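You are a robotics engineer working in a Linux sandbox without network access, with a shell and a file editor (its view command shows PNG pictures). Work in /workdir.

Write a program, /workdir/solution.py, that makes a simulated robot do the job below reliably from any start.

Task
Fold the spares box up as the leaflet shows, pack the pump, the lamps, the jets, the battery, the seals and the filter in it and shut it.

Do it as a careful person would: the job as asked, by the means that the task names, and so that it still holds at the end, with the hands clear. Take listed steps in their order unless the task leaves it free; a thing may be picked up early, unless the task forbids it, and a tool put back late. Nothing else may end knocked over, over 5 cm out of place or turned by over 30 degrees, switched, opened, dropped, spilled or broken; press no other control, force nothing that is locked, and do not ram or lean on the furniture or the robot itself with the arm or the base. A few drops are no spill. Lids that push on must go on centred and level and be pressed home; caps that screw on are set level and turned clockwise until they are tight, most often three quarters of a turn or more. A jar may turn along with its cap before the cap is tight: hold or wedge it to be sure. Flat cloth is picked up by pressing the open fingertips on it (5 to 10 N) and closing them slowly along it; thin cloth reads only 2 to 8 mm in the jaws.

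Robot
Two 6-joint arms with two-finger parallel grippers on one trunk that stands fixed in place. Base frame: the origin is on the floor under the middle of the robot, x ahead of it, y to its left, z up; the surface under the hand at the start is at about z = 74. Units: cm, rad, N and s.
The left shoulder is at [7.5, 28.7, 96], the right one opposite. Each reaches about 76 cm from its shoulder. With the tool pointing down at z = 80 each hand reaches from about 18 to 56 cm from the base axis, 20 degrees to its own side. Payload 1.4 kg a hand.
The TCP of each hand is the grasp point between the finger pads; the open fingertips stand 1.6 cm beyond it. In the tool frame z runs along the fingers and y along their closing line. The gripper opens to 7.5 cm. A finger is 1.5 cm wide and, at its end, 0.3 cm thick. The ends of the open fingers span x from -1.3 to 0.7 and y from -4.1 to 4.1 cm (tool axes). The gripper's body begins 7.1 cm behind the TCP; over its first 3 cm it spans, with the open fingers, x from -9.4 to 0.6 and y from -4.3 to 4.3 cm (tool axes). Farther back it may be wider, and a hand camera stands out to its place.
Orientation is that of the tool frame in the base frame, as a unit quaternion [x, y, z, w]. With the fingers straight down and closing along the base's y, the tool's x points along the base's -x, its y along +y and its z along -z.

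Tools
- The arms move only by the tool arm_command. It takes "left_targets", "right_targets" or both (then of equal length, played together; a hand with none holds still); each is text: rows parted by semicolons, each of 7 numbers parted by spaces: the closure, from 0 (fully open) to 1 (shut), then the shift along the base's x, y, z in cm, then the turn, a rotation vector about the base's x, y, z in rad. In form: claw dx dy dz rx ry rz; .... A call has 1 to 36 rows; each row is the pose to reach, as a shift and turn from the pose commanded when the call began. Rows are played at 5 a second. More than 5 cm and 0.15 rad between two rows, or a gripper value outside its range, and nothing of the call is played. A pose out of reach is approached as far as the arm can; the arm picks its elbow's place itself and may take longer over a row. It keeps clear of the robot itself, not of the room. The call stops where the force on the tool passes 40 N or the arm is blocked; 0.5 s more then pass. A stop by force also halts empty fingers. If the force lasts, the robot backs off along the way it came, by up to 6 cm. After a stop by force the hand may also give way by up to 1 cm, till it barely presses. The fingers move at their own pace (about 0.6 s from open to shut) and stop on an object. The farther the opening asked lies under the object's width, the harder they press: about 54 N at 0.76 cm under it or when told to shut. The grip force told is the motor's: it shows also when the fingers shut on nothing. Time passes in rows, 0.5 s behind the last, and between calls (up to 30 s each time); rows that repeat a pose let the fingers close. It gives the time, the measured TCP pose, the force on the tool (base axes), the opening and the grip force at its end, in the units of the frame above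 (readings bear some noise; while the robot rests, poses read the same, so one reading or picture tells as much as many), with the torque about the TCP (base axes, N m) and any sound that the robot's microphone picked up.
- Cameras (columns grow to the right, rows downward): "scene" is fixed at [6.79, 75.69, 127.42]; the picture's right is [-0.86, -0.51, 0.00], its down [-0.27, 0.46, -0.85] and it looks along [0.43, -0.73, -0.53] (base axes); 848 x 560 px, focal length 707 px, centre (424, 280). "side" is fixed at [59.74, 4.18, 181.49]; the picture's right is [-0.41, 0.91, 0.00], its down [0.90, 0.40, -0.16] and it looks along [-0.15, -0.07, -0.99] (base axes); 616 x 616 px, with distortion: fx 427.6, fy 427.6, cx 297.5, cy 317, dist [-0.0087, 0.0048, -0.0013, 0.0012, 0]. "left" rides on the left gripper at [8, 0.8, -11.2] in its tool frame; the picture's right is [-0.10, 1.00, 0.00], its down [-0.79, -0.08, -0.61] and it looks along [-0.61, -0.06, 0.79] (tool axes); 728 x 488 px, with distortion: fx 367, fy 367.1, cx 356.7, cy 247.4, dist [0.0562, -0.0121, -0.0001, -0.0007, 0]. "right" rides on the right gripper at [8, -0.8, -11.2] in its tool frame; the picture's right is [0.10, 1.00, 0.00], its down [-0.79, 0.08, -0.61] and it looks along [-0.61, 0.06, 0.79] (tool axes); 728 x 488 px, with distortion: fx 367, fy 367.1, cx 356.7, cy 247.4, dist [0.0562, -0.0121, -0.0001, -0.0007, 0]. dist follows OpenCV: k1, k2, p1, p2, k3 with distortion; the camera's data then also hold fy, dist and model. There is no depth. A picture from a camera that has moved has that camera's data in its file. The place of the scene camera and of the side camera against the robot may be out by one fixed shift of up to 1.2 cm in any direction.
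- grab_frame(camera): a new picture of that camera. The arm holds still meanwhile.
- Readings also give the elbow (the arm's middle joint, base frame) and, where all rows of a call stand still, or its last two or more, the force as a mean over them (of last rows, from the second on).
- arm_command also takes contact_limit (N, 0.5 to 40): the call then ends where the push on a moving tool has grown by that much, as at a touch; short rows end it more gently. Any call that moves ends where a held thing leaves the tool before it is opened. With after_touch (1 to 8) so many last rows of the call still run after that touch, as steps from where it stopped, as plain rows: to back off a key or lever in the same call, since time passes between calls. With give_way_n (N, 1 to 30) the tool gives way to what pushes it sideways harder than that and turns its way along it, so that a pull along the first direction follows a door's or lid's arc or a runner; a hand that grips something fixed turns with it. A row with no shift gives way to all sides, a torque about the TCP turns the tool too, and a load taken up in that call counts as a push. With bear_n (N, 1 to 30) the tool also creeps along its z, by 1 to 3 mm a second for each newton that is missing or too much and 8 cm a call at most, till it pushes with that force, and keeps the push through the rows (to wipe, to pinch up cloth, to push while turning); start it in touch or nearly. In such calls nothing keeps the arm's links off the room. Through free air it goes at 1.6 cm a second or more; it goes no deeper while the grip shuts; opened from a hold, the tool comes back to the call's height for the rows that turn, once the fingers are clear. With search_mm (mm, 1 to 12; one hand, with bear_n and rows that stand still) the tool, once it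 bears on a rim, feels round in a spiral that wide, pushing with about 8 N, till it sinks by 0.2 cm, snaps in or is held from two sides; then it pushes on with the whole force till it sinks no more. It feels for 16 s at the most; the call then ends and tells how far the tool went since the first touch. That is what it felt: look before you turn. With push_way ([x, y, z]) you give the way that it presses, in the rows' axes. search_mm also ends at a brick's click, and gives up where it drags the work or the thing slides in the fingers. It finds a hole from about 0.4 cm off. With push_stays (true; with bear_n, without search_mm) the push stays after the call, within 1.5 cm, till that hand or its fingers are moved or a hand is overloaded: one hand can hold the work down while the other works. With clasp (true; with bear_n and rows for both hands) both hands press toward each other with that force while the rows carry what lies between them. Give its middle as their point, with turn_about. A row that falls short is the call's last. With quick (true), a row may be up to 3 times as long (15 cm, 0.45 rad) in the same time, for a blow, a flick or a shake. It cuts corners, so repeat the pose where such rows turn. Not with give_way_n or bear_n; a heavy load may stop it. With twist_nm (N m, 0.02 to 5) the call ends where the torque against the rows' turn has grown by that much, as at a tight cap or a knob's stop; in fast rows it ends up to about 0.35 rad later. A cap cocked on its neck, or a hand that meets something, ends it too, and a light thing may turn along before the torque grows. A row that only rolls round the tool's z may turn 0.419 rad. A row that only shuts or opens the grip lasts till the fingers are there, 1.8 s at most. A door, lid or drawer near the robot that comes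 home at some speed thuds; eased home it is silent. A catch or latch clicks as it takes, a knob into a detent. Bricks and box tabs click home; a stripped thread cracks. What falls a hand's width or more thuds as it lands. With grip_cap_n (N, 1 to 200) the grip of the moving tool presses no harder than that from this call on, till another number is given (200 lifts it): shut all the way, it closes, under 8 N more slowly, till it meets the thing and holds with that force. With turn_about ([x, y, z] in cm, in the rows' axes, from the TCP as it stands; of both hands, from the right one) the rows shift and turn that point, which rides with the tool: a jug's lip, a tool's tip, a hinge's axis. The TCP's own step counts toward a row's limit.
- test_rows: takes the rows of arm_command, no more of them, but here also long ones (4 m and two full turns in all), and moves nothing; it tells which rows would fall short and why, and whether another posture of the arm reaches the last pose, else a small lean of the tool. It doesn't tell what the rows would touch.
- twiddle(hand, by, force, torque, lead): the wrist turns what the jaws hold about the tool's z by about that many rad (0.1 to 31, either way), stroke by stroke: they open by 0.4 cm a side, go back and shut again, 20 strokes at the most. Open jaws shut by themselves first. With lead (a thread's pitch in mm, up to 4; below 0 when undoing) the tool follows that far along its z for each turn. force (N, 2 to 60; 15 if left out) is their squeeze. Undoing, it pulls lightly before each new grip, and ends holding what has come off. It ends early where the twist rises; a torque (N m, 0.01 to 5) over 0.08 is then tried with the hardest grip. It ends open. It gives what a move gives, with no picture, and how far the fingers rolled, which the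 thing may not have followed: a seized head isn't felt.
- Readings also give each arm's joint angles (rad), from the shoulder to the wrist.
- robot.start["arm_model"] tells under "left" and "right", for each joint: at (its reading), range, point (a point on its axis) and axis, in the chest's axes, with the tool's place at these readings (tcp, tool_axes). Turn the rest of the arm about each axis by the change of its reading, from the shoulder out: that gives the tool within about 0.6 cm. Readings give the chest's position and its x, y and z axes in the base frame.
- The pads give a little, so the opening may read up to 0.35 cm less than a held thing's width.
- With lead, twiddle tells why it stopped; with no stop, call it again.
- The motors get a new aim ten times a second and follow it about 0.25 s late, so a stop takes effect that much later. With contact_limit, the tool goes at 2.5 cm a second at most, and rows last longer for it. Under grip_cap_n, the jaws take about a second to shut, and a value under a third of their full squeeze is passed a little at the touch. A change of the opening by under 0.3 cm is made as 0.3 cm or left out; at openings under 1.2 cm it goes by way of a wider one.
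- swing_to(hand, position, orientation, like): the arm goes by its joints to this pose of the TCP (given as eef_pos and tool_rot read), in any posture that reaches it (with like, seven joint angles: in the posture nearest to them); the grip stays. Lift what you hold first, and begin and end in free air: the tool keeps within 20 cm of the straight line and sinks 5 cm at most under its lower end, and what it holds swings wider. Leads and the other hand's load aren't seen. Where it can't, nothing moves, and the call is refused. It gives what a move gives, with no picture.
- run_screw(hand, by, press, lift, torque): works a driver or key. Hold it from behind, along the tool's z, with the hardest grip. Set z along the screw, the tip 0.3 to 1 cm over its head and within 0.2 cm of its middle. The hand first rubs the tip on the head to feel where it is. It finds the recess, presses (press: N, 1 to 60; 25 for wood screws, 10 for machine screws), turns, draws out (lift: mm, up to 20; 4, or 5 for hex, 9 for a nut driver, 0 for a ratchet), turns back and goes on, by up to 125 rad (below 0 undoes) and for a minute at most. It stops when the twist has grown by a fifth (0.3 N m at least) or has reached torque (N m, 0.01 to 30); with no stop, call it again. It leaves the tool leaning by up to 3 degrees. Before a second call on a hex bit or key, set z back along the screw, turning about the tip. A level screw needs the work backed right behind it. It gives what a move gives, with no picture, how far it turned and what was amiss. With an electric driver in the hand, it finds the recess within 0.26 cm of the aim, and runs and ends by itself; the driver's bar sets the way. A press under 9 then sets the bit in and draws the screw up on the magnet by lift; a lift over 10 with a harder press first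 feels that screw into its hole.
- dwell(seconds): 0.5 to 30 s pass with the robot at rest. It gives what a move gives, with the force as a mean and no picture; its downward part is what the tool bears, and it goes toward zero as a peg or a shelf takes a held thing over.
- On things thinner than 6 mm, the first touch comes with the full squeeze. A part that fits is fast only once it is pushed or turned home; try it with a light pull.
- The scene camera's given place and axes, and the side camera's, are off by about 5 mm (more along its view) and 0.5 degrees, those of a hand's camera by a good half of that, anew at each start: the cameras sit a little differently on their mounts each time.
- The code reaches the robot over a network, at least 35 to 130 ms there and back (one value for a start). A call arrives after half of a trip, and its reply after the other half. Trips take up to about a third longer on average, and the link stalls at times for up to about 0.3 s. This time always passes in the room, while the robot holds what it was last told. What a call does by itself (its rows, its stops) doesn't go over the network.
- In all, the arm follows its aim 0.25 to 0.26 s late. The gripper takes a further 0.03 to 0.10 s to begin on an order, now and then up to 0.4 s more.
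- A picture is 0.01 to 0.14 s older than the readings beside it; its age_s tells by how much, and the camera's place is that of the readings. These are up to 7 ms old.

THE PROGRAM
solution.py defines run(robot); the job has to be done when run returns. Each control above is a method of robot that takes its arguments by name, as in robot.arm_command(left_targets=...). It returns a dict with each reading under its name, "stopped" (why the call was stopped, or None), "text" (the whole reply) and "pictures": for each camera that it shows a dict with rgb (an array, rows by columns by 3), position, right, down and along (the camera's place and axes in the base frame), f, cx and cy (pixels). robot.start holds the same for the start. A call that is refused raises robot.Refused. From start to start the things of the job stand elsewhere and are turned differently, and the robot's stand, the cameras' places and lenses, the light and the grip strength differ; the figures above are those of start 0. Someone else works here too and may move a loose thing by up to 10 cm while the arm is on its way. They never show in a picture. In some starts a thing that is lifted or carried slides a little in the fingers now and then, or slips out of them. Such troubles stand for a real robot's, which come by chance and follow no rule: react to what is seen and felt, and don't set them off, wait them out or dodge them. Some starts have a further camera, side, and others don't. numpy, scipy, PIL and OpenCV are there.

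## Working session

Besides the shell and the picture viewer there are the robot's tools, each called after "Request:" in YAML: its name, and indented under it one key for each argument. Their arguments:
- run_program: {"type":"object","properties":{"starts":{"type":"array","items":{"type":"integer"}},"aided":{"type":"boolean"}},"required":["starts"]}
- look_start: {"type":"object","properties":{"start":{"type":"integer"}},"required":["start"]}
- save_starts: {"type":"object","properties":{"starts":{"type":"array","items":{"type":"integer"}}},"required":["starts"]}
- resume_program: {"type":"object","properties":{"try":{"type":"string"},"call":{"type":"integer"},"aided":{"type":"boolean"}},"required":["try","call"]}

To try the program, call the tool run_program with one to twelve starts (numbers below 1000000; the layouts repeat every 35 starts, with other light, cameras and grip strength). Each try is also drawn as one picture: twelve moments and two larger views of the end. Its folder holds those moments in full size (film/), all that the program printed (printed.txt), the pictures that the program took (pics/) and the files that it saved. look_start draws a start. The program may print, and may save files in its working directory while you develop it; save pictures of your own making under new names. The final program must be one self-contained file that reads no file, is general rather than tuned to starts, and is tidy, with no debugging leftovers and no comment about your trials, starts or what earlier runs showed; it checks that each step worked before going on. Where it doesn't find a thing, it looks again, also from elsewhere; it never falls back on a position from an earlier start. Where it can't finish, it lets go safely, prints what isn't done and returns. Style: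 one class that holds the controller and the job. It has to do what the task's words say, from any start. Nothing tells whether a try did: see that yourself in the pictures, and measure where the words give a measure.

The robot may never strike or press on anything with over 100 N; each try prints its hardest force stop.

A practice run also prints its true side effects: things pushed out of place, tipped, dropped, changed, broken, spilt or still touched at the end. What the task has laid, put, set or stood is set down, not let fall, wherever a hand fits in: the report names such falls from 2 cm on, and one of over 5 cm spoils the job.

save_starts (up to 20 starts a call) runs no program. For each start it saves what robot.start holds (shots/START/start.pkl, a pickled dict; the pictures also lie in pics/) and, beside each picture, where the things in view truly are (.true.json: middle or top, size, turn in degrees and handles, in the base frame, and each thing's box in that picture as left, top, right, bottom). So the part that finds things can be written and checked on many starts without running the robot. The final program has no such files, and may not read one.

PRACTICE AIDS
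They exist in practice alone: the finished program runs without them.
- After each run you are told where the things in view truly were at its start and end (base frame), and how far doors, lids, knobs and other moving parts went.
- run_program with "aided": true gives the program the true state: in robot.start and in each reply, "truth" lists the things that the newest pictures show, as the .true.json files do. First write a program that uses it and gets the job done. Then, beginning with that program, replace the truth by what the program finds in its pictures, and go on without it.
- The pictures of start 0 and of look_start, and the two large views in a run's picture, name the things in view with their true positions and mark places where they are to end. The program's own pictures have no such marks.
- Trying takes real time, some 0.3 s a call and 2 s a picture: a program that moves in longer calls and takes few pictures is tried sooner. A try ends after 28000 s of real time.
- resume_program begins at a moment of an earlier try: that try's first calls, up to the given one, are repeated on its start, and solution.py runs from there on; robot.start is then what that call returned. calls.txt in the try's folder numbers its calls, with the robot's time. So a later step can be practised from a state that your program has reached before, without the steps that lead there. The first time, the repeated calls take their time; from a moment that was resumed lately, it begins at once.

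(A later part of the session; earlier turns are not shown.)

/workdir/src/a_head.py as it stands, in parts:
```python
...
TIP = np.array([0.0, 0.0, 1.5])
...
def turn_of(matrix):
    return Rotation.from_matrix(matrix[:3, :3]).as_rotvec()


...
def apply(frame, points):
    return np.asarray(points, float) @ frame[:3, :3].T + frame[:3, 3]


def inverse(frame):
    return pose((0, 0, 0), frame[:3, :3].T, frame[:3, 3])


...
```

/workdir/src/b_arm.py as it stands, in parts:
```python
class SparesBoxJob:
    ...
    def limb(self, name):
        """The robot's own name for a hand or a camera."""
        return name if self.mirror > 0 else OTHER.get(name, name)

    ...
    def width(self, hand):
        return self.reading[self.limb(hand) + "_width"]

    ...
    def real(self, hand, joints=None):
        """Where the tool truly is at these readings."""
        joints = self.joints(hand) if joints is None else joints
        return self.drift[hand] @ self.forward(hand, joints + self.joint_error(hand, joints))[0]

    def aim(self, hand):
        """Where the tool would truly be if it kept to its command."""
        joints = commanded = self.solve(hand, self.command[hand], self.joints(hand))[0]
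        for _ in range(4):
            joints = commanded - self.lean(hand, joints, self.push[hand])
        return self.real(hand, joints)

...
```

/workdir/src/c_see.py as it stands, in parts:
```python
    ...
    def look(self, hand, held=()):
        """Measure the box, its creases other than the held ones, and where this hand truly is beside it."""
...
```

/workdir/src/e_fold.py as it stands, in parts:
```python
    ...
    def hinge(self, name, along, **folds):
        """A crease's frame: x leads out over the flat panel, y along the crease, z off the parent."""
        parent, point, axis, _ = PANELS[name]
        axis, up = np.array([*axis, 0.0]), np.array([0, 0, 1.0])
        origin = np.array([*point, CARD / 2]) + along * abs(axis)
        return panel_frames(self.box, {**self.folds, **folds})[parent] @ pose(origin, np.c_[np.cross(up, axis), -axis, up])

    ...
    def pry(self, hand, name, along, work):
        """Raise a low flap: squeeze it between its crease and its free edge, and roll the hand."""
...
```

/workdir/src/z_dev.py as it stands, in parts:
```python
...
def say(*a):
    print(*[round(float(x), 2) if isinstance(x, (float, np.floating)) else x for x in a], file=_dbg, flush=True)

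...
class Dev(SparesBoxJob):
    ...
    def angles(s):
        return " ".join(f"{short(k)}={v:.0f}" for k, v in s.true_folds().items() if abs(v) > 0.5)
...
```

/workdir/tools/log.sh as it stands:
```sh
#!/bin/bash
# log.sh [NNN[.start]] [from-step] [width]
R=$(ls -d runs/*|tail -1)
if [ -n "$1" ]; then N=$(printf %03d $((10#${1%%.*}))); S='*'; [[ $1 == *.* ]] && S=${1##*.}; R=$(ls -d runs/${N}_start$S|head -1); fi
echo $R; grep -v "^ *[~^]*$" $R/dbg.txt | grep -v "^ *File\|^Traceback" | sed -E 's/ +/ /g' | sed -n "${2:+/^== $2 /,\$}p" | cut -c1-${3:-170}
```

```bash
cd /workdir; cat src/c_see.py
```

```text
    # ---------------------------------------------------------------- pictures

    def camera_pose(self, picture):
        return self.mirrored(pose(picture["position"], rotation_of([picture["right"], picture["down"], picture["along"]])))

    def view(self, camera, picture=None):
        """A new picture, with the camera's true pose and a mask of what the robot doesn't hide."""
        if picture is None:
            picture = self.robot.grab_frame(camera=self.limb(camera))["pictures"][self.limb(camera)]
        smooth = gaussian_filter(np.asarray(picture["rgb"], np.float32), (0.7, 0.7, 0))
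        view = {"camera": camera, "rgb": smooth, "fx": picture["f"], "fy": self.mirror * picture.get("fy", picture["f"]),
                "cx": picture["cx"], "cy": picture["cy"], "dist": picture.get("dist", np.zeros(5)) * np.array([1, 1, self.mirror, 1, 1]),
                "warm": smooth[..., 0] - smooth[..., 2], "light": smooth.mean(2),
                "tint": np.log((smooth[..., 0] + 6) / (smooth[..., 2] + 6)), "told": self.camera_pose(picture)}
        if camera in HANDS:
            view["joints"] = self.solve(camera, view["told"] @ inverse(self.mount[camera]), self.joints(camera))[0]
        self.place(view)
        view["clear"] = self.unhidden(view)
        return view

    def place(self, view):
        camera = view["camera"]
        if camera in HANDS:
            view["pose"] = self.real(camera, view["joints"]) @ self.mount[camera] @ self.lens_error[camera]
        else:
            view["pose"] = view["told"] @ self.lens_error[camera]

    def unhidden(self, view):
        lumps = [cuboid((-6, 16.6), (-41, 41), (84, 92))]
        for hand in HANDS:
            own = hand == view["camera"]
            joints = view["joints"] if own else self.joints(hand)
            parts = gripper_parts(self.width(hand))
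            lumps += [apply(self.real(hand, joints), part) for part in (parts[:-1] if own else parts)]
            _, points, axes = self.forward(hand, joints)
            links = [*points[:5], points[4] + 6 * axes[4] * self.chain[hand]["sense"] * self.mirror]
            ball = cuboid((-3, 3), (-3, 3), (-3, 3))
            lumps += [np.vstack([a + ball, b + ball]) for a, b in zip(links, links[1:]) if not own]
        hidden = np.zeros(view["light"].shape, np.uint8)
        for lump in lumps:
            points = (lump[:, None, None] + np.linspace(0, 1, 5)[:, None] * (lump[None] - lump[:, None])[:, :, None])
            points = points.reshape(-1, 3)
            points = points[apply(inverse(view["pose"]), points)[:, 2] > 1.0]
            if len(points) > 2:
                pixels = np.clip(project(view, points), -3000, 3000).astype(np.int32)
                cv2.fillConvexPoly(hidden, cv2.convexHull(pixels), 1)
        hidden = cv2.dilate(hidden, np.ones((11, 11) if view["camera"] in HANDS else (5, 5)))
        return (hidden == 0).astype(np.float32)

    def lens_shift(self, view):
        """How far a hand camera sits from its given place, by the outline of the open fingers."""
        hand, half = view["camera"], self.width(view["camera"]) / 2
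        z = np.linspace(-3.5, 1.0, 10)
        thick = np.array([1.77, 1.57, 1.35, 1.15, 0.94, 0.76, 0.67, 0.58, 0.47, 0.39])
        deep = np.array([4.08, 3.68, 3.35, 3.03, 2.71, 2.44, 2.16, 1.76, 1.41, 0.9])
        lines = np.array([np.stack(np.broadcast_arrays(x, s * (half + y), z), 1)
                          for s in (1, -1) for x, y in ((0.6, thick), (-deep, 0))])
        level = np.log(view["light"] + 10)

        def seen(shift):
            return project({**view, "pose": self.mount[hand] @ pose(shift)}, lines)

        shift = np.zeros(3)
        for reach in (20, 10, 4):
            pixels = seen(shift)
            normals = np.gradient(pixels, axis=1)[..., ::-1] * (1, -1)
            normals *= np.sign(normals * (pixels - pixels[[1, 0, 3, 2]]))[..., :1] / np.linalg.norm(normals, axis=2)[..., None]
            offsets = np.arange(-reach - 2, reach + 2.1, 0.5)
            values = sample(level, (pixels[:, :, None] + offsets[:, None] * normals[:, :, None]).reshape(40, -1, 2))
            found, height = peak(values[:, 4:] - values[:, :-4], offsets[2:-2])
            shift = least_squares(
                lambda x: np.r_[(((seen(x) - pixels) * normals).sum(2).ravel() - found)[height > 0.1] * 4 / reach, x / 0.4],
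                shift, loss="soft_l1").x
        return shift

    # ---------------------------------------------------------------- the box in pictures

    def covered(self, frames, eye, points, margin):
        """For each point: whether card lies before it, and whether its ray meets card at all."""
        before, met = np.zeros(len(points), bool), np.zeros(len(points), bool)
        for name, frame in frames.items():
            back = inverse(frame)
            start, ends = apply(back, eye), apply(back, points)
            rise = ends[:, 2] - start[2]
            share = (CARD / 2 - start[2]) / np.where(abs(rise) < 1e-9, 1e-9, rise)
            hit = within(PANELS[name][3], start + share[:, None] * (ends - start), margin) & (share > 0)
            met |= hit
            before |= hit & ((1 - share) * np.linalg.norm(ends - start, axis=1) > 0.25)
        return before, met

    def outline(self, view, box, folds, panels=None):
        """The edges of the box, or of some of its panels, that this view should show."""
        frames = panel_frames(box, folds)
        stack = np.array(list(frames.values()))[EDGES[:, 0].astype(int)]
        eye = view["pose"][:3, 3]
        middle = np.einsum("nij,nj->ni", stack[:, :3], np.c_[EDGES[:, 1:3], np.tile((CARD / 2, 1), (len(EDGES), 1))])
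        outward = np.einsum("nij,nj->ni", stack[:, :3, :2], EDGES[:, 3:5])
        rays = (eye - middle) / np.linalg.norm(eye - middle, axis=1)[:, None]
        facing = (rays * stack[:, :3, 2]).sum(1)
        crease = EDGES[:, 5].astype(int)
        bend = np.where(crease >= 0, np.array([folds[name] for name in CREASES])[crease], 0.0)
        lit = (crease == -1) & ((rays * outward).sum(1) > 0) & (outward[:, 2] > 0.5)
        points = middle + (np.sign(facing) * np.where(lit, -0.5, 1) * CARD / 2)[:, None] * stack[:, :3, 2]
        points -= (np.sign(facing) * CARD / 2 * np.tan(np.radians(np.clip(bend, 0, 100) / 2)))[:, None] * outward
        pixels = project(view, points)
        along = project(view, points + 0.05 * np.cross(outward, stack[:, :3, 2])) - pixels
        normals = np.c_[along[:, 1], -along[:, 0]] / (np.linalg.norm(along, axis=1)[:, None] + 1e-9)
        normals *= np.sign((normals * (project(view, points + 0.05 * outward) - pixels)).sum(1))[:, None]
        keep = (abs(facing) > 0.13) & ((crease < 0) | (bend > 35)) & (sample(view["clear"], pixels) > 0.99)
        keep &= (apply(inverse(view["pose"]), points)[:, 2] > 3) & (True if panels is None else panels[EDGES[:, 0].astype(int)])
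        keep[keep] = ~self.covered(frames, eye, (points + lit[:, None] * 0.25 * outward)[keep], 0.1)[0]
        sideways = outward - (outward * rays).sum(1)[:, None] * rays
        beside = points + 0.55 * sideways / np.linalg.norm(sideways, axis=1)[:, None]
        free = crease == -2
        free[keep] |= ~self.covered(frames, eye, beside[keep], 0.0)[1]
        keep &= ~(free & (crease >= 0) & (facing > 0))
        return {"panel": EDGES[keep, 0].astype(int), "local": np.einsum("nji,nj->ni", stack[keep, :3, :3], points[keep] - stack[keep, :3, 3]),
                "pixels": pixels[keep], "normals": normals[keep], "free": free[keep], "cut": crease[keep] < 0,
                "slot": crease[keep] == -2}

    def edge_strength(self, view, edges, reach):
        """How much each place along the edges' normals looks like the end of a card face."""
        offsets = np.arange(-reach - 3, reach + 3.1, 0.5)
        line = edges["pixels"][:, None] + offsets[:, None] * edges["normals"][:, None]
        warm, light, tint, clear = (sample(view[key], line) for key in ("warm", "light", "tint", "clear"))
        inner, outer = slice(4, -8), slice(8, -4)
        drop = (warm[:, inner] - warm[:, outer]) / (np.maximum(warm[:, :-12], 0) + 15)
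        change = (light[:, inner] - light[:, outer]) / (light[:, :-12] + 15)
        shade = np.where(edges["cut"][:, None], np.maximum(change, -0.7 * change), abs(change))
        strength = np.where(edges["free"][:, None], drop, 2 * shade)
        strength *= (tint[:, :-12] > 0.22) & (clear[:, :-12] > 0.99) & (clear[:, 12:] > 0.99)
        return strength, offsets[6:-6]

    def fit_box(self, views, box, folds, box_spread, fold_spread, view_spread, reaches, panels=None):
        """Fit the box's pose, its creases and the views' poses to the edges in the pictures.

        The spreads tell how far each may be off. Returns the box, the folds, the information
        matrix of all unknowns and the share of the expected edges that were found."""
        size = 6 + len(CREASES)
        spread = np.r_[box_spread, np.radians([fold_spread.get(name, 1.0) for name in CREASES]),
                       np.concatenate([view_spread(view) for view in views])]
        total, folds = np.zeros(len(spread)), dict(folds)
        for reach in reaches:
            found = []
            for view in views:
                edges = self.outline(view, box, folds, panels)
                near = reach if view["camera"] in HANDS else max(2, round(reach / 3))
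                strength, offsets = self.edge_strength(view, edges, near)
                offset, height = peak(np.minimum(strength, 0.6 + 0.1 * strength) * (1 - 0.3 * (offsets / near) ** 2), offsets)
                edges["targets"] = edges["pixels"] + offset[:, None] * edges["normals"]
                edges["trust"] = np.where(edges["free"], 1.0 * (height > 0.2), 0.35 * (height > 0.13))
                edges["trust"] *= ~edges["slot"] | (reach <= 5)
                edges["scale"] = max(0.6, near / 5)
                found.append(edges)
            for _ in range(3):
                frames = panel_frames(box, folds)
                stack = np.array(list(frames.values()))
                pivots = np.array([apply(frames[name], (*PANELS[name][1], CARD / 2)) for name in CREASES])
                axes = np.array([frames[name][:3, :2] @ PANELS[name][2] for name in CREASES])
                normal, pull, hits, expected = np.diag(spread ** -2.0), total / spread ** 2, [], []
                for k, (view, edges) in enumerate(zip(views, found)):
                    frame = stack[edges["panel"]]
                    points = np.einsum("nij,nj->ni", frame[:, :3, :3], edges["local"]) + frame[:, :3, 3]
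                    pixels = project(view, points)
                    miss = ((pixels - edges["targets"]) * edges["normals"]).sum(1)
                    grade = np.stack([((project(view, points + 0.01 * axis) - pixels) * edges["normals"]).sum(1) / 0.01
                                      for axis in np.eye(3)], 1)
                    slope = np.zeros((len(points), len(spread)))
                    slope[:, :6] = np.c_[grade, np.cross(points - box[:3, 3], grade)]
                    slope[:, 6:size] = (np.cross(axes, points[:, None] - pivots) * grade[:, None]).sum(2) * CARRIES[edges["panel"]]
                    slope[:, size + 6 * k:size + 6 * k + 6] = -np.c_[grade, np.cross(points - self.pivot(view), grade)]
                    weight = edges["trust"] / (1 + (miss / edges["scale"]) ** 2) / (2.5 * edges["scale"]) ** 2
                    normal += slope.T @ (slope * weight[:, None])
                    pull += slope.T @ (weight * miss)
                    hits.append((edges["free"] & (edges["trust"] > 0) & (abs(miss) < 1.5)).sum())
                    expected.append(edges["free"].sum())
                step = -np.linalg.solve(normal, pull)
                total += step
                box = about(box[:3, 3], step[:6]) @ box
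                folds = {name: folds[name] + np.degrees(step[6 + k]) for k, name in enumerate(CREASES)}
                for k, view in enumerate(views):
                    view["pose"] = about(self.pivot(view), step[size + 6 * k:size + 6 * k + 6]) @ view["pose"]
        return {"box": box, "folds": folds, "information": normal, "hits": sum(hits), "share": sum(hits) / (sum(expected) + 1),
                "first share": (hits[0] + 5) / (expected[0] + 5)}

    def pivot(self, view):
        """The point about which a view's pose is least sure to turn: a hand's TCP, or the camera."""
        if view["camera"] in HANDS:
            return (view["pose"] @ inverse(self.mount[view["camera"]]))[:3, 3]
        return view["pose"][:3, 3]

    # ---------------------------------------------------------------- finding the blank, calibration

    def top_view(self, view, key, grid):
        pixels = project(view, grid)
        seen = (sample(view["clear"], pixels) > 0.99) & (apply(inverse(view["pose"]), grid)[..., 2] > 1)
        return sample(view[key], pixels), seen

    def find_box(self, views, yaws, folds):
        """The box's rough pose: its shape, as each camera would see it, is slid and turned over the card-coloured places."""
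        cell = 0.75
        grid = table_grid(np.arange(-15, 105, cell), np.arange(-75, 75, cell), TABLE + CARD)
        span = np.arange(-49, 50) * cell
        votes = []
        for view in views:
            tint, seen = self.top_view(view, "tint", grid)
            votes.append((seen * np.clip((tint - 0.27) / 0.12, -1, 1) * (tint < 0.95)).astype(np.float32))
        flat = max(map(abs, folds.values())) < 5
        best = (-np.inf, None)
        for yaw in yaws:
            frames = panel_frames(pose(self.box[:3, 3], rot("z", yaw)), folds)
            points = table_grid(span, span, CARD).reshape(-1, 3) + self.box[:3, 3]
            scores = 0
            for view, vote in [(views[0], sum(votes))] if flat else zip(views, votes):
                shape = self.covered(frames, view["pose"][:3, 3], points, 0.2)[1].reshape(99, 99).astype(np.float32)
                scores = scores + cv2.matchTemplate(vote, shape, cv2.TM_CCORR)
            i, j = np.unravel_index(scores.argmax(), scores.shape)
            if scores[i, j] > best[0]:
                best = (scores[i, j], pose(grid[i + 49, j + 49] - (0, 0, CARD), rot("z", yaw)))
        return best[1] if best[0] * cell ** 2 > 250 else None

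    def scan_folds(self, views, box, folds, name):
        """The angles of a crease, and of the creases that go with it, that agree best with the pictures."""
        coarse = np.arange(0, 97, 6.0)
        options = {"front": [{"front": a, "top": b, "inner": b} for a in coarse for b in coarse],
                   "back": [{"back": a, "lid": b} for a in coarse for b in coarse]}
        options = options.get(name, [{name: a} for a in (np.arange(30, 98.0) if name == "lid" else np.arange(0, 124, 3.0))])
        moved = CARRIES[:, CREASES.index(name)]
        scores = np.array([-0.02 * sum(abs(angle - folds[key]) for key, angle in option.items()) for option in options])

        def parts(option, wanted):
            return {key: frame for (key, frame), taken in zip(panel_frames(box, {**folds, **option}).items(), wanted) if taken}

        for view in views:
            eye = view["pose"][:3, 3]
            crease = apply(parts({}, moved)[name], (*PANELS[name][1], 0))
            span = np.linspace(-24, 24, 61)
            points = table_grid(span, span, 0).reshape(-1, 3) @ view["pose"][:3, :3].T + crease
            tint, seen = self.top_view(view, "tint", points)
            seen &= ~self.covered(parts({}, ~moved), eye, points, 0.3)[1]
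            points, votes = points[seen], 0.3 * np.clip((tint[seen] - 0.27) / 0.12, -1, 1)
            scores += [votes[self.covered(parts(option, moved), eye, points, 0.0)[1]].sum() for option in options]
        for k in np.argsort(-scores)[:45]:
            for view in views:
                edges = self.outline(view, box, {**folds, **options[k]}, moved)
                strength, _ = self.edge_strength(view, edges, 4 if view["camera"] in HANDS else 1)
                scores[k] += 100 + (np.clip(strength.max(1, initial=0), 0, 0.45) - 0.17).sum()
        return options[scores.argmax()]

    def track(self, views, held=()):
        """Fit the box to new views; the creases that are being worked may stand at any angle."""
        def doubt(view):
            return np.repeat((0.3, 0.01) if view["camera"] in HANDS else (0.03, 0.0004), 3)

        def fit(box, folds, reaches, loose, panels):
            spread = {name: 6.0 if name in loose else 0.02 if name in (*self.locked, *held) else 3.0 for name in CREASES}
            return self.fit_box(views, box, folds, (1.5, 1.5, 0.02, 0.001, 0.001, 0.08), spread, doubt, reaches, panels)

        sure = ~CARRIES[:, [CREASES.index(name) for name in self.working]].any(1)
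        result = fit(self.box, self.folds, (45, 30, 18, 10, 5), (), sure)
        poses = [view["pose"] for view in views]
        for guess in [{}] + [guess for name in self.working for guess in GUESSES.get(name, ())]:
            if result["share"] < 0.55:
                for view in views:
                    self.place(view)
                box = self.find_box(views, heading(self.box) + np.arange(-48, 49, 4), {**self.folds, **guess})
                second = result if box is None else fit(box, {**self.folds, **guess}, (30, 18, 10, 5), (), sure)
                if second["hits"] > result["hits"]:
                    result, poses = second, [view["pose"] for view in views]
        for view, frame in zip(views, poses):
            view["pose"] = frame
        folds, loose = result["folds"], {}
        for name in self.working:
            loose.update(self.scan_folds(views, result["box"], {**folds, **loose}, name))
        return fit(result["box"], {**folds, **loose}, (18, 10, 5, 3) if loose.keys() & {"top", "lid"} else (10, 5, 3), loose, None)

    def look(self, hand, held=()):
        """Measure the box, its creases other than the held ones, and where this hand truly is beside it."""
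        self.take_stock(hand)
        for attempt, needed in enumerate((0.5, 0.48, 0.45, 0.35)):
            self.drift[hand] = np.eye(4)
            views = [self.view(camera) for camera in (hand, *self.fixed[:attempt + 1])]
            told = views[0]["pose"]
            fit = self.track(views, held)
            if fit["share"] > needed and fit["first share"] > needed - 0.15 and fit["hits"] > 40:
                self.box, self.folds = pose((*fit["box"][:2, 3], TABLE), rot("z", heading(fit["box"]))), fit["folds"]
                self.drift[hand], self.watcher = views[0]["pose"] @ inverse(told), hand
                return views
            if attempt == 1:
                self.move(hand, self.above(hand, self.aim(hand), 8))
            elif attempt == 2:
                self.move(hand, self.overlook(hand))
            self.rest(1)
        raise Unfinished("the box can't be made out")

    def overlook(self, hand, height=25):
        """A pose from which a hand's camera sees the box."""
        way = 1 if hand == "right" else -1
        return pose((np.clip(self.box[0, 3] - 2, 34, 40), -14 * way + 6, TABLE + height), rot("z", 55 * way) @ DOWN)

    def locate_view(self, view):
        """A view's pose against the flat blank, with its information matrix, or None."""
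        for search in (False, True):
            box = self.find_box([view], heading(self.box) + np.arange(-12, 13, 3), self.folds) if search else self.box
            if box is not None:
                moved = dict(view)
                fit = self.fit_box([moved], box, self.folds, np.full(6, 1e-5), dict.fromkeys(CREASES, 0.01),
                                   lambda _: np.repeat((1.5, 0.06), 3), (60, 45, 30, 20, 12, 7, 4, 3, 3))
                if fit["share"] > 0.6 and fit["hits"] > 50:
                    return {**moved, "in box": inverse(box) @ moved["pose"], "information": fit["information"][-6:, -6:]}
        return None

    def calibrate(self, sightings):
        """Find the arms' and the fixed cameras' errors, and the blank's pose, from views of the blank."""
        spread = np.r_[5, 5, 0.2, np.tile(np.r_[np.full(6, 0.03), 0.02, 0.02, 0.03], 2),
                       np.tile([0.9, 0.9, 0.9, 0.008, 0.008, 0.008], len(self.fixed))]
        first = self.box
        for hand in HANDS:
            self.drift[hand] = np.eye(4)
        roots = []
        for view in sightings:
            play = np.r_[np.full(3, 0.12), np.full(3, 0.004)] if view["camera"] in HANDS else np.full(6, 1e-4)
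            roots.append(np.linalg.cholesky(np.linalg.inv(np.linalg.inv(view["information"]) + np.diag(play ** 2))).T)

        def residuals(x):
            self.box = about(first[:3, 3], np.r_[x[:2], 0, 0, 0, x[2]]) @ first
            for k, hand in enumerate(HANDS):
                self.arm_error[hand] = x[3 + 9 * k:12 + 9 * k]
            for k, camera in enumerate(self.fixed):
                self.lens_error[camera] = about(np.zeros(3), x[21 + 6 * k:27 + 6 * k])
            result = [x / spread]
            for view, root in zip(sightings, roots):
                self.place(view)
                measured = {**view, "pose": self.box @ view["in box"]}
                result.append(root @ np.r_[self.pivot(measured) - self.pivot(view), gap(measured["pose"], view["pose"])[3:]])
            return np.concatenate(result)

        best = least_squares(residuals, np.zeros(len(spread)), x_scale=spread, loss="soft_l1", f_scale=2.0, max_nfev=12)
        return residuals(best.x)[len(spread):].reshape(-1, 6)

    def survey_poses(self, hand):
        """Poses of many kinds from which a hand's camera sees the blank and the table beside it."""
        way = 1 if hand == "right" else -1
        middle = np.clip(apply(self.box, (-3, 5, 0)), (34, -5, TABLE), (39, 5, TABLE))
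        stances = [(0, -8, 18, 0, 0), (0, -8, 12, 40, 0), (2, -2, 9, 90, 0), (8, -5, 9, 80, 25), (-3, -3, 9, 50, 25),
                   (-2, -5, 9, 0, 0), (0, -18, 9, 90, 0), (12, -26, 14, 50, 25), (2, -38, 16, 55, 0)]
        poses = [pose(middle + (x, way * y, z), rot("z", way * turn) @ rot("y", -lean) @ DOWN) for x, y, z, turn, lean in stances]
        return [target for target in poses if self.reaches(hand, target)]

    def find_blank(self):
        self.move_both({hand: [0, self.home(hand)] for hand in HANDS})
        for hand in (None, *HANDS):
            if hand:
                self.move(hand, self.overlook(hand))
            box = self.find_box([self.view(camera) for camera in (*HANDS, *self.fixed)], np.arange(0, 360, 4), self.folds)
            if hand:
                self.park(hand)
            if box is not None:
                self.box = box
                return
        raise Unfinished("the blank isn't to be seen")

    def survey(self):
        """Find the blank, the table and the cartons, and set the arms and cameras right by the blank."""
        self.find_blank()
        if abs(heading(self.box)) > 90:
            self.swap_sides()
        for _ in range(3):
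            views = [self.view(camera) for camera in (*self.fixed, *HANDS)]
            first = self.locate_view(views[0])
            for hand in HANDS:
                for target in self.survey_poses(hand):
                    self.move(hand, target)
                    views.append(self.view(hand))
                self.park(hand)
                shifts = [self.lens_shift(view) for view in views if view["camera"] == hand]
                self.lens_error[hand] = pose(np.median(shifts, 0))
            last = self.locate_view(self.view("scene"))
            if first and last and np.linalg.norm(apply(last["in box"] @ inverse(first["in box"]), (0, 0, 0))) < 1.0:
                sightings = [sighting for sighting in map(self.locate_view, views) if sighting]
                if all(sum(sighting["camera"] == hand for sighting in sightings) >= 4 for hand in HANDS):
                    break
            self.find_blank()
        else:
            raise Unfinished("the blank can't be measured")
        self.calibrate(sightings)
        for view in views:
            self.place(view)
        self.table = self.find_table(views)
        self.note_cartons(views)
```

```bash
cd /workdir; tools/log.sh 110.12 2 130 | head -75; tools/log.sh 110.19 2 130 | head -36
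```

```text
runs/110_start12
== 2 the right side call 85 t 106
 85 t=106 pry right S- near side
 85 t=106 slide
 87 look r (50.3,-11.1,34) sh 1.00,0.90/313 dr -0.4,0.1,-0.3 err 0.5,-0.1,0.2 S-=-1 
 96 look r (39.3,0.7,-4) sh 0.98,0.86/331 dr 0.3,0.2,-0.1 err 0.5,-0.2,0.3 S-=-0(0) 
 99 look r (39.3,0.5,-4) sh 0.89,0.82/281 dr 0.2,0.2,0.0 err 0.5,-0.4,0.3 S-=3(0) 
 109 look r (39.2,0.5,-4) sh 0.97,0.84/279 dr 0.3,0.2,0.0 err 0.4,-0.4,0.3 S-=2(0) 
 111 t=160 pry right S- near side
 120 look r (39.2,0.4,-4) sh 0.98,0.84/282 dr 0.3,0.2,0.0 err 0.5,-0.5,0.2 S-=3(0) 
 122 t=181 pry right S- near side
 130 look r (39.2,0.4,-4) sh 0.97,0.84/279 dr 0.3,0.2,0.0 err 0.5,-0.6,0.2 S-=3(0) 
 132 t=201 pry right S- near side
 142 look r (39.2,0.4,-4) sh 0.98,0.83/277 dr 0.3,0.2,0.0 err 0.5,-0.6,0.2 S-=3(0) 
 144 t=224 pry right S- near side
 152 look r (39.2,0.4,-4) sh 0.98,0.84/281 dr 0.3,0.2,0.1 err 0.5,-0.6,0.1 S-=3(0) 
 154 t=244 pry right S- near side
 163 look r (39.2,0.4,-4) sh 0.96,0.83/279 dr 0.3,0.2,0.1 err 0.5,-0.6,0.1 S-=3(0) 
 165 t=266 pry right S- near side
 173 look r (39.1,0.4,-4) sh 0.97,0.84/279 dr 0.3,0.2,0.0 err 0.4,-0.6,-0.0 S-=3(0) 
 175 t=286 pry right S- near side
 183 look r (39.1,0.4,-4) sh 0.98,0.84/277 dr 0.2,0.2,0.0 err 0.5,-0.5,-0.1 S-=3(0) 
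 185 t=308 pry right S- near side
 193 look r (39.1,0.4,-4) sh 0.97,0.84/277 dr 0.2,0.2,0.0 err 0.5,-0.5,-0.1 S-=3(0) 
 195 t=329 pry right S- near side
 205 look r (39.0,0.4,-4) sh 0.98,0.84/278 dr 0.3,0.2,0.0 err 0.4,-0.5,-0.2 S-=3(0) 
 207 t=352 pry right S- near side
 215 look r (39.0,0.4,-4) sh 0.97,0.84/276 dr 0.3,0.2,0.0 err 0.5,-0.5,-0.3 S-=3(0) 
 217 t=372 pry right S- near side
 228 look r (38.9,0.4,-4) sh 0.97,0.84/274 dr 0.3,0.2,0.1 err 0.4,-0.5,0.5 S-=3(0) 
 ! withdraw: a side doesn't stay up
 232 look r (39.0,0.6,-4) sh 0.97,0.87/354 dr 0.3,0.2,-0.1 err 0.5,-0.3,0.5 S-=-0(0) 
 234 t=403 pry right S- near side
 235 look r (39.0,0.4,-4) sh 0.90,0.82/276 dr 0.2,0.2,0.1 err 0.5,-0.5,0.6 S-=2(0) 
 245 look r (38.9,0.4,-5) sh 0.97,0.83/273 dr 0.3,0.1,0.0 err 0.5,-0.5,0.5 S-=3(0) 
 247 t=427 pry right S- near side
 255 look r (38.9,0.4,-5) sh 0.97,0.83/275 dr 0.3,0.2,0.1 err 0.5,-0.5,0.4 S-=3(0) 
 257 t=449 pry right S- near side
 265 look r (38.9,0.4,-5) sh 0.97,0.83/272 dr 0.3,0.2,0.0 err 0.5,-0.5,0.4 S-=3(0) 
 267 t=471 pry right S- near side
 278 look r (38.8,0.4,-5) sh 0.96,0.82/269 dr 0.3,0.2,0.1 err 0.4,-0.5,0.3 S-=3(0) 
 280 t=495 pry right S- near side
 290 look r (38.8,0.4,-5) sh 0.95,0.83/270 dr 0.3,0.2,0.0 err 0.5,-0.5,0.2 S-=3(0) 
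 292 t=519 pry right S- near side
 301 look r (38.8,0.4,-5) sh 0.95,0.81/272 dr 0.3,0.2,0.1 err 0.5,-0.5,0.1 S-=3(0) 
 303 t=540 pry right S- near side
 311 look r (38.8,0.4,-5) sh 0.94,0.82/275 dr 0.3,0.2,0.1 err 0.5,-0.5,0.1 S-=3(0) 
 313 t=560 pry right S- near side
 321 look r (38.7,0.3,-5) sh 0.96,0.81/265 dr 0.3,0.2,0.0 err 0.4,-0.6,0.0 S-=3(0) 
 323 t=581 pry right S- near side
 332 look r (38.8,0.4,-5) sh 0.98,0.82/279 dr 0.3,0.3,0.0 err 0.5,-0.5,-0.0 S-=20(19) 
 334 t=604 pry right S- near side
 342 look r (38.8,0.3,-5) sh 0.99,0.86/283 dr 0.3,0.2,0.0 err 0.5,-0.6,-0.0 S-=32(30) 
 344 t=626 pry right S- near side
 ! stopped 351 pry<raise_flap<attempt row 16 (left hand): force at 40 [ 0.73 1.15 1.12 1.44 1.04 -0.81]
 352 look r (38.0,0.3,-4) sh 0.85,0.81/225 dr 0.3,0.2,0.0 err 0.5,-0.5,-0.3 S-=62(61) 
 355 t=646 bend right S-
 356 look r (38.0,0.3,-4) sh 0.93,0.82/270 dr 0.2,0.2,0.1 err 0.5,-0.5,-0.4 S-=63(61) 
 364 look r (37.5,0.3,-5) sh 0.94,0.82/262 dr 0.3,0.1,0.1 err 0.5,-0.4,0.0 S-=86(86) 
== 3 the right front ear call 366 t 671
 368 look l (37.5,0.4,-5) sh 0.95,0.82/273 dr -0.3,0.1,0.1 err 0.5,-0.3,-0.0 F-=4 
 374 look r (37.5,0.4,-5) sh 0.92,0.79/224 dr -0.1,0.1,0.1 err 0.5,-0.3,0.0 F-=-0(-9) 
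 381 look r (37.6,0.4,-5) sh 0.94,0.85/280 dr 0.1,0.1,-0.2 err 0.6,-0.3,0.1 F-=81(89) 
== 4 the left side call 383 t 708
 383 t=708 pry right S+ far side
 385 look r (37.6,0.4,-5) sh 0.98,0.88/304 dr 0.0,0.2,-0.2 err 0.6,-0.3,0.1 S+=-0(1) F-=82(89) 
 399 look r (37.8,0.4,-5) sh 0.99,0.87/287 dr -0.0,0.2,-0.2 err 0.6,-0.2,0.5 S+=3(4) F-=82(89) 
 401 t=745 pry right S+ far side
 412 look r (37.8,0.4,-5) sh 0.99,0.87/276 dr 0.0,0.2,-0.2 err 0.6,-0.2,0.5 S+=22(24) F-=83(89) 
 414 t=769 pry right S+ far side
 423 look r (37.7,0.3,-5) sh 0.93,0.84/253 dr -0.0,0.2,-0.1 err 0.5,-0.3,0.5 S+=41(40) F-=83(89) 
 425 t=791 pry right S+ far side
 438 look r (37.7,0.3,-4) sh 0.87,0.83/234 dr -0.1,0.1,-0.2 err 0.5,-0.3,-0.4 S+=67(67) F-=84(89) 
 440 t=818 bend right S+
 446 look r (38.3,0.5,-4) sh 0.91,0.81/232 dr -0.0,0.2,-0.2 err 0.5,-0.3,-0.2 S+=87(87) 
runs/110_start19
== 2 the right side call 87 t 109
 87 t=109 pry right S+ far side
 87 t=109 slide
 89 look r (40.7,-10.5,-17) sh 1.00,0.89/245 dr -0.0,0.1,-0.1 err -1.9,-0.1,-0.6 S+=-0 
 98 look r (39.5,0.8,-3) sh 0.96,0.90/296 dr 0.0,-0.1,0.1 err -1.8,-0.2,-0.4 S+=-0(0) 
 101 look r (39.5,0.9,-3) sh 0.99,0.92/331 dr -0.4,-0.2,-0.1 err -1.8,-0.1,-0.4 S+=0(0) 
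 111 look r (39.6,0.8,-3) sh 0.99,0.91/318 dr -0.4,-0.2,-0.1 err -1.8,-0.2,-0.1 S+=-0(0) 
 114 t=161 pry right S+ far side
 122 look r (39.7,0.8,-3) sh 0.99,0.90/318 dr -0.4,-0.2,-0.1 err -1.8,-0.1,0.0 S+=-0(0) 
 125 t=183 pry right S+ far side
 133 look r (39.8,0.7,-3) sh 0.99,0.91/320 dr -0.4,-0.2,-0.1 err -1.8,-0.1,0.1 S+=-0(0) 
 135 t=204 pry right S+ far side
 146 look r (40.0,0.6,-3) sh 0.99,0.90/321 dr -0.4,-0.2,-0.1 err -1.8,-0.1,-0.5 S+=-0(0) 
 149 t=229 pry right S+ far side
 160 look r (40.2,0.5,-2) sh 0.99,0.90/321 dr -0.4,-0.3,-0.1 err -1.8,-0.1,-0.2 S+=1(1) 
 162 t=254 pry right S+ far side
 170 look r (40.4,0.3,-2) sh 0.99,0.89/322 dr -0.6,-0.2,-0.1 err -1.8,-0.2,0.2 S+=2(2) 
 172 t=277 pry right S+ far side
 183 look r (40.5,0.3,-2) sh 0.99,0.89/321 dr -0.6,-0.2,-0.2 err -1.8,-0.1,-0.5 S+=2(2) 
 185 t=304 pry right S+ far side
 196 look r (40.1,0.4,-2) sh 0.99,0.89/320 dr -0.7,-0.3,-0.1 err -1.8,-0.2,-0.5 S+=2(2) 
 198 t=325 pry right S+ far side
 209 look r (40.0,0.4,-3) sh 0.98,0.90/313 dr -0.6,-0.2,-0.1 err -1.8,-0.2,0.3 S+=20(21) 
 211 t=351 pry right S+ far side
 219 look r (39.9,0.5,-3) sh 0.94,0.88/304 dr -0.5,-0.2,-0.1 err -1.9,-0.1,0.2 S+=37(36) 
 221 t=373 pry right S+ far side
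 234 look r (39.9,0.4,-3) sh 0.97,0.89/299 dr -0.4,-0.2,-0.0 err -1.8,-0.1,-0.7 S+=66(66) 
 237 t=401 bend right S+
 243 look r (40.4,1.0,-3) sh 0.91,0.88/295 dr -0.5,-0.3,-0.1 err -1.8,-0.1,0.2 S+=86(87) 
== 3 the right front ear call 245 t 426
 247 look l (40.3,1.0,-3) sh 0.71,0.82/203 dr 0.1,-0.0,0.0 err -1.9,-0.1,0.1 F+=-3 
 254 look r (40.4,1.0,-3) sh 0.96,0.90/242 dr -0.4,-0.3,-0.2 err -1.8,-0.1,0.2 F+=0(-12) 
 261 look r (40.4,1.0,-3) sh 0.91,0.90/235 dr -0.2,-0.2,-0.1 err -1.8,-0.1,0.3 F+=86(90) 
== 4 the left side call 263 t 470
 263 t=470 pry right S- near side
```

```bash
cd /workdir; cat tools/build.py; ls exp | tail -5; cat exp/z3.py; python3 tools/build.py - 110.19:@101 last=3 'verbose=("pry","land")'
```

```text
"""build.py [exp.py|- [ck.pkl|RUN:STEP] [last=N]] : no args -> the final program"""
import sys,glob,base64,zlib,pickle
parts=sorted(glob.glob('src/[a-h]_*.py'))
txt=''.join(open(f).read() for f in parts)
args=[a for a in sys.argv[1:] if '=' not in a];opts=[a for a in sys.argv[1:] if '=' in a]
if args:
    txt+=open('src/z_dev.py').read()
    st=None
    if len(args)>1:
        f=args[1]
        raw=None
        if ':' in f:
            r,k=f.split(':');r,_,sn=r.partition('.');R=glob.glob(f'runs/{int(r):03d}_start{sn or "*"}')[0];f=R+f'/ck_{k}.pkl'
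            if k[0]=='@': raw=[h for h in pickle.load(open(R+'/shots.pkl','rb'))['shots'] if h['n']==int(k[1:])][0]['state']
        raw=raw or open(f,'rb').read();st=base64.b64encode(zlib.compress(raw)).decode();print('resume',f.split('/ck')[0],'call',pickle.loads(raw)['_n'])
    txt+='\nSTATE = %r\n'%st+(open(args[0]).read() if args[0]!='-' else 'class Exp(Dev): pass\n')
    txt+=''.join(f'Exp.{o}\n' for o in opts)
    txt+='''
def run(robot):
    s = Exp(robot, STATE)
    try:
        s.exp()
    except Exception:
        say("".join(traceback.format_exc().splitlines(True)[-14:])); print(traceback.format_exc()[-150:])
    s.ck('end')
    pickle.dump({"grabs": s.robot.grabs, "shots": s.shots}, open("shots.pkl", "wb"))
'''
else:
    txt+='\n\ndef run(robot):\n    SparesBoxJob(robot).run()\n'
open('solution.py','w').write(txt);compile(txt,'solution.py','exec');print(len(txt.split('\n')),'lines')
y4.py
z1.py
z2.py
z3.py
z4.py
class Exp(Dev):
    verbose = ("tuck_flap",)
    def press_lid(s):
        if s.tries > 1: return super().press_lid()
        s.move("left", *s.nudging(90, 60, 9, 7.3, 1, 0, 1.5, 3), step=1)
        return False
    def lower_lid(s):
        s.tries += 1
        if s.tries == 1:
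            s.move("left", *s.nudging(90, 65, 9, 7.3, 3.5, 0, 1.5, 3), step=1)
            s.look_at_lid(lid=62); return True
        if s.tries == 3: 1/0
        return super().lower_lid()
    def tuck_flap(s):
        return super().tuck_flap() and s.tries > 1
    tries = 0
    def exp(s):
        s.eye = "right"
        s.shut_lid()
resume runs/110_start19 call 101
2156 lines
```

```bash
cd /workdir; cat > exp/p1.py <<'E'
class Exp(Dev):
    verbose = ("pry", "land")
    def tell(s, hand, tag="", point=TIP):
        name = s.working[0]
        back = inverse(s.hinge(name, -4)); w = s.width(hand)
        v = lambda a, d=2: ",".join(f"{x:.{d}f}" for x in a)
        tips = sorted([apply(back @ s.real(hand), TIP + (0, k * w / 2, 0)) for k in (1, -1)], key=lambda p: p[0])
        aims = sorted([apply(back @ s.aim(hand), TIP + (0, k * w / 2, 0)) for k in (1, -1)], key=lambda p: p[0])
        say(f"    {s.robot.n}", tag, "in", v(tips[0][[0, 2]]), "out", v(tips[1][[0, 2]]), "aim", v(aims[0][[0, 2]]), v(aims[1][[0, 2]]), "w", w, "g", s.reading[s.limb(hand) + "_grip_force"],
            "F", v(back[:3, :3] @ (np.array(s.reading[s.limb(hand) + "_contact_force"]) * (1, s.mirror, 1)), 0), "|", s.angles())
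    def exp(s):
        name = s.working[0]
        s.look("right")
        say("table", s.table, "drift", np.degrees(turn_of(s.drift["right"])))
        for _ in range(2):
            s.pry("right", name, -4, ("far " if name[1] > 0 else "near ") + "side")
E
python3 tools/build.py exp/p1.py 110.19:@101
```

```text
resume runs/110_start19 call 101
2169 lines
```

Request:
resume_program:
  try: "runs/110_start19"
  call: 101
  aided: true

```text
start 19: the program ran to its end; ended at 181 s after 36 calls; force stops 0; side effects: none; picture: runs/111_start19/film.png
truly, at the start (base frame, cm): spares box middle [42.6, -10.4, 74.1], turned -16.0 degrees; pump middle [72.3, 32.6, 75.0], turned -159.0 degrees; spares box inside top [42.6, -10.2, 74.3], turned -16.0 degrees; lamps middle [29.0, 15.9, 74.8], turned -52.0 degrees; jets middle [40.4, 43.3, 74.9], turned -116.0 degrees; battery middle [53.9, -40.6, 75.0], turned 31.0 degrees; seals middle [28.5, -33.2, 74.8], turned 132.0 degrees; filter middle [52.6, -33.2, 75.0], turned -109.0 degrees; spares box inner wall middle [37.9, -26.4, 74.1], turned to -0.0 degrees (shut 90.0, open 0.0); spares box wall top middle [38.7, -23.6, 74.1], turned to -0.0 degrees (shut 90.0, open 0.0); spares box lid flap middle [51.3, 19.4, 74.1], turned to 0.0 degrees (shut 90.0, open 0.0); spares box left lid wing middle [37.4, 13.5, 74.1], turned to 0.0 degrees (shut 90.0, open 0.0); spares box front wall middle [39.5, -20.8, 74.1], turned to -0.0 degrees (shut 90.0, open 0.0); spares box left front ear middle [27.3, -17.1, 74.1], turned to -0.0 degrees (shut 90.0, open 0.0); spares box right front ear middle [51.8, -24.3, 74.1], turned to -0.0 degrees (shut 90.0, open 0.0)
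truly, at the end (base frame, cm): spares box middle [41.4, 0.9, 74.1], turned -3.0 degrees; pump middle [72.3, 32.6, 75.0], turned -159.0 degrees; spares box inside top [41.4, 1.1, 74.3], turned -3.0 degrees; lamps middle [29.1, 43.5, 74.8], turned 32.0 degrees; jets middle [40.4, 43.3, 74.9], turned -116.0 degrees; battery middle [53.9, -40.6, 75.0], turned 31.0 degrees; seals middle [31.3, -39.1, 74.8], turned 158.0 degrees; filter middle [44.7, -41.7, 75.0], turned 162.0 degrees; spares box right side middle [54.0, 0.2, 75.2], turned to 23.1 degrees (shut 90.0, open 0.0); spares box right front ear middle [53.4, -10.5, 75.2], turned to 0.0 degrees (shut 90.0, open 0.0); spares box front wall middle [40.8, -9.9, 74.2], turned to 0.2 degrees (shut 90.0, open 0.0); spares box right back ear middle [54.5, 11.0, 75.2], turned to 0.2 degrees (shut 90.0, open 0.0); spares box wall top middle [40.6, -12.9, 74.2], turned to 0.0 degrees (shut 90.0, open 0.0); spares box inner wall middle [40.5, -15.8, 74.2], turned to 0.0 degrees (shut 90.0, open 0.0); spares box back wall middle [42.0, 11.7, 74.2], turned to 0.0 degrees (shut 90.0, open 0.0); leaflet middle [78.0, -10.4, 87.3], turned -89.0 degrees
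truly, parts that move: spares box inner wall turns from 90 (shut) to 0 (open) degrees: -0 at the start, -0 to -0 on the way, 0 at the end; spares box wall top turns from 90 (shut) to 0 (open) degrees: -0 at the start, -0 to -0 on the way, 0 at the end; spares box lid flap turns from 90 (shut) to 0 (open) degrees: 0 at the start, 0 to 0 on the way, -0 at the end; spares box left lid wing turns from 90 (shut) to 0 (open) degrees: 0 at the start, 0 to 0 on the way, 0 at the end; spares box front wall turns from 90 (shut) to 0 (open) degrees: -0 at the start, -0 to 0.2 on the way, 0.2 at the end; spares box left front ear turns from 90 (shut) to 0 (open) degrees: -0 at the start, -0 to -0 on the way, 0 at the end; spares box right front ear turns from 90 (shut) to 0 (open) degrees: -0 at the start, -0 to -0 on the way, 0 at the end; spares box left side turns from 90 (shut) to 0 (open) degrees: 0 at the start, 0 to 0.1 on the way, 0.1 at the end
```

```bash
cd /workdir; tools/log.sh; python3 tools/build.py exp/p1.py 110.12:@99
```

```text
runs/111_start19
 101 look r (39.5,0.9,-3) sh 0.99,0.92/331 dr -0.4,-0.2,-0.1 err -1.8,-0.1,-0.3 S+=-0(0) 
table (np.float64(20.90000000000001), np.float64(-63.59999999999988), np.float64(59.200000000001864)) drift [-0.42 0.15 0.01]
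 103 t=0 pry right S+ far side
 106 land:1351 in -0.33,0.03 out 6.14,-0.28 aim -0.36,0.13 6.10,-0.26 w 6.47 g 0.1 F -4,-1,12 | 
 108 land:1354 in -0.17,0.09 out 6.30,-0.19 aim -0.71,0.04 5.74,-0.45 w 6.47 g 0.1 F 1,-0,17 | 
 110 pry:1366 in -0.12,0.01 out 5.12,-0.26 aim -0.72,0.02 4.52,-0.37 w 5.25 g 10.4 F 1,1,15 | 
 113 pry:1376 in 0.08,0.26 out 0.08,0.26 aim 1.48,1.98 1.48,1.98 w 0.0 g 0.0 F -2,0,8 | S+=1
 116 pry:1378 in -0.41,6.32 out 6.10,6.30 aim -0.31,7.15 6.20,7.15 w 6.51 g 0.0 F -1,-0,-1 | S+=3
 116 look r (39.8,0.8,-3) sh 0.99,0.91/319 dr -0.4,-0.2,-0.1 err -1.8,-0.1,0.0 S+=2(3) 
 119 t=160 pry right S+ far side
 125 land:1351 in -0.67,0.25 out 5.79,-0.07 aim -0.57,0.13 5.89,-0.26 w 6.47 g 0.0 F 2,1,11 | S+=3
 127 land:1354 in -0.81,-0.07 out 5.65,-0.40 aim -0.94,0.04 5.51,-0.45 w 6.47 g 0.1 F -2,-0,14 | S+=3
 129 pry:1366 in -0.20,-0.10 out 4.93,-0.32 aim -0.66,0.02 4.46,-0.37 w 5.14 g 11.3 F 4,1,15 | S+=4
 132 pry:1376 in -0.76,0.32 out 2.68,3.62 aim -0.18,0.27 3.13,3.69 w 4.76 g 8.7 F 2,1,7 | S+=48
 135 pry:1378 in -0.49,7.55 out 6.02,7.56 aim -0.31,7.15 6.20,7.15 w 6.51 g 0.2 F 2,1,-0 | S+=23
 135 look r (39.6,0.8,-3) sh 0.96,0.90/313 dr -0.4,-0.2,-0.1 err -1.8,-0.1,-0.2 S+=22(23) 
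resume runs/110_start12 call 99
2169 lines
```

Request:
resume_program:
  try: "runs/110_start12"
  call: 99
  aided: true

```text
start 12: the program ran to its end; ended at 180 s after 36 calls; force stops 0; side effects: none; picture: runs/112_start12/film.png
truly, at the start (base frame, cm): spares box middle [49.8, 11.0, 74.1], turned 146.0 degrees; pump middle [32.4, 30.5, 75.0], turned -161.0 degrees; spares box inside top [49.7, 10.8, 74.3], turned 146.0 degrees; lamps middle [43.4, 38.9, 74.8], turned 114.0 degrees; jets middle [58.9, 39.9, 74.9], turned -109.0 degrees; battery middle [30.3, -27.4, 75.0], turned 12.0 degrees; seals middle [52.4, -27.1, 74.8], turned -141.0 degrees; filter middle [68.6, -27.0, 75.0], turned -96.0 degrees; spares box lid middle [37.9, -6.5, 74.1], turned to 0.0 degrees (shut 90.0, open 0.0); spares box lid flap middle [32.4, -14.7, 74.1], turned to 0.0 degrees (shut 90.0, open 0.0); spares box right lid wing middle [28.0, -0.2, 74.1], turned to 0.0 degrees (shut 90.0, open 0.0); spares box back wall middle [43.7, 2.0, 74.1], turned to -0.0 degrees (shut 90.0, open 0.0); spares box right side middle [39.2, 18.1, 74.1], turned to 0.0 degrees (shut 90.0, open 0.0); spares box left lid wing middle [47.5, -13.4, 74.1], turned to 0.0 degrees (shut 90.0, open 0.0); spares box right back ear middle [33.1, 9.2, 74.1], turned to 0.0 degrees (shut 90.0, open 0.0); spares box right front ear middle [45.2, 27.0, 74.1], turned to -0.0 degrees (shut 90.0, open 0.0)
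truly, at the end (base frame, cm): spares box middle [38.6, -0.9, 74.1], turned -176.0 degrees; pump middle [30.6, 32.8, 75.0], turned -173.0 degrees; spares box inside top [38.7, -1.1, 74.3], turned -176.0 degrees; lamps middle [43.4, 38.9, 74.8], turned 114.0 degrees; jets middle [58.9, 39.9, 74.9], turned -109.0 degrees; battery middle [28.4, -41.8, 75.0], turned -27.0 degrees; seals middle [44.6, -42.1, 74.8], turned 163.0 degrees; filter middle [68.6, -27.0, 75.0], turned -96.0 degrees; spares box right side middle [26.2, -1.8, 75.4], turned to 28.0 degrees (shut 90.0, open 0.0); spares box right front ear middle [25.4, 8.9, 75.4], turned to 0.1 degrees (shut 90.0, open 0.0); spares box right back ear middle [26.9, -12.5, 75.4], turned to 0.3 degrees (shut 90.0, open 0.0); spares box front wall middle [37.9, 9.9, 74.2], turned to 0.1 degrees (shut 90.0, open 0.0); spares box wall top middle [37.7, 12.8, 74.2], turned to -0.0 degrees (shut 90.0, open 0.0); spares box inner wall middle [37.5, 15.8, 74.2], turned to 0.0 degrees (shut 90.0, open 0.0); spares box back wall middle [39.4, -11.7, 74.2], turned to 0.0 degrees (shut 90.0, open 0.0); spares box right lid wing middle [28.4, -23.2, 74.2], turned to 0.1 degrees (shut 90.0, open 0.0)
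truly, parts that move: spares box lid turns from 90 (shut) to 0 (open) degrees: 0 at the start, 0 to 0.1 on the way, -0 at the end; spares box lid flap turns from 90 (shut) to 0 (open) degrees: 0 at the start, -0.1 to 0 on the way, 0 at the end; spares box right lid wing turns from 90 (shut) to 0 (open) degrees: 0 at the start, 0 to 0.2 on the way, 0.1 at the end; spares box back wall turns from 90 (shut) to 0 (open) degrees: -0 at the start, -0 to 0.1 on the way, 0 at the end; spares box right side turns from 90 (shut) to 0 (open) degrees: 0 at the start, 0 to 56.5 on the way, 28 at the end; spares box left lid wing turns from 90 (shut) to 0 (open) degrees: 0 at the start, 0 to 0.2 on the way, 0.2 at the end; spares box right back ear turns from 90 (shut) to 0 (open) degrees: 0 at the start, 0 to 0.3 on the way, 0.3 at the end; spares box right front ear turns from 90 (shut) to 0 (open) degrees: -0 at the start, -0 to 0.1 on the way, 0.1 at the end
```

```bash
cd /workdir; tools/log.sh
```

```text
runs/112_start12
 99 look r (39.3,0.5,-4) sh 0.90,0.82/280 dr 0.2,0.2,0.0 err 0.5,-0.4,0.3 S-=2(0) 
table (np.float64(23.300000000000008), np.float64(-69.59999999999997), np.float64(53.20000000000178)) drift [-0.35 -0.04 0.16]
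 101 t=0 pry right S- near side
 107 land:1351 in -0.33,0.38 out 6.10,0.09 aim -0.36,0.14 6.07,-0.22 w 6.44 g 0.0 F -1,-0,15 | 
 109 land:1354 in -0.25,-0.02 out 6.18,-0.27 aim 0.02,0.03 6.45,-0.24 w 6.44 g 0.2 F -1,1,24 | 
 111 pry:1366 in -0.03,-0.02 out 5.51,-0.25 aim -0.04,0.05 5.50,-0.19 w 5.54 g 8.1 F 0,0,24 | 
 114 pry:1376 in -0.21,0.22 out 3.58,3.29 aim -0.32,0.20 3.44,3.31 w 4.88 g 15.0 F 3,0,20 | S-=41
 117 pry:1378 in -0.28,6.74 out 6.20,6.79 aim -0.29,7.15 6.19,7.15 w 6.48 g 0.1 F 0,0,-1 | S-=18
 117 look r (39.2,0.4,-4) sh 0.97,0.84/273 dr 0.3,0.2,-0.1 err 0.5,-0.5,0.1 S-=19(18) 
 119 t=160 pry right S- near side
 123 land:1351 in -0.18,0.21 out 6.00,-0.12 aim -0.22,0.15 5.96,-0.21 w 6.19 g 0.1 F 1,0,12 | S-=18
 125 land:1354 in -0.18,0.05 out 6.00,-0.33 aim 0.12,0.05 6.31,-0.22 w 6.19 g 0.2 F 2,-1,24 | S-=18
 127 pry:1366 in -0.24,0.04 out 5.73,-0.34 aim -0.42,0.07 5.55,-0.19 w 5.98 g 17.8 F 6,0,24 | S-=18
 130 pry:1376 in -0.42,0.30 out 3.25,3.38 aim -0.01,0.48 3.57,3.66 w 4.79 g 11.4 F 0,0,20 | S-=56
 133 pry:1378 in -0.31,6.70 out 5.90,6.76 aim -0.29,7.15 5.92,7.15 w 6.21 g 0.0 F -1,-1,-1 | S-=28
 133 look r (39.1,0.4,-4) sh 0.99,0.87/279 dr 0.3,0.2,-0.0 err 0.5,-0.5,0.1 S-=28(28) 
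```

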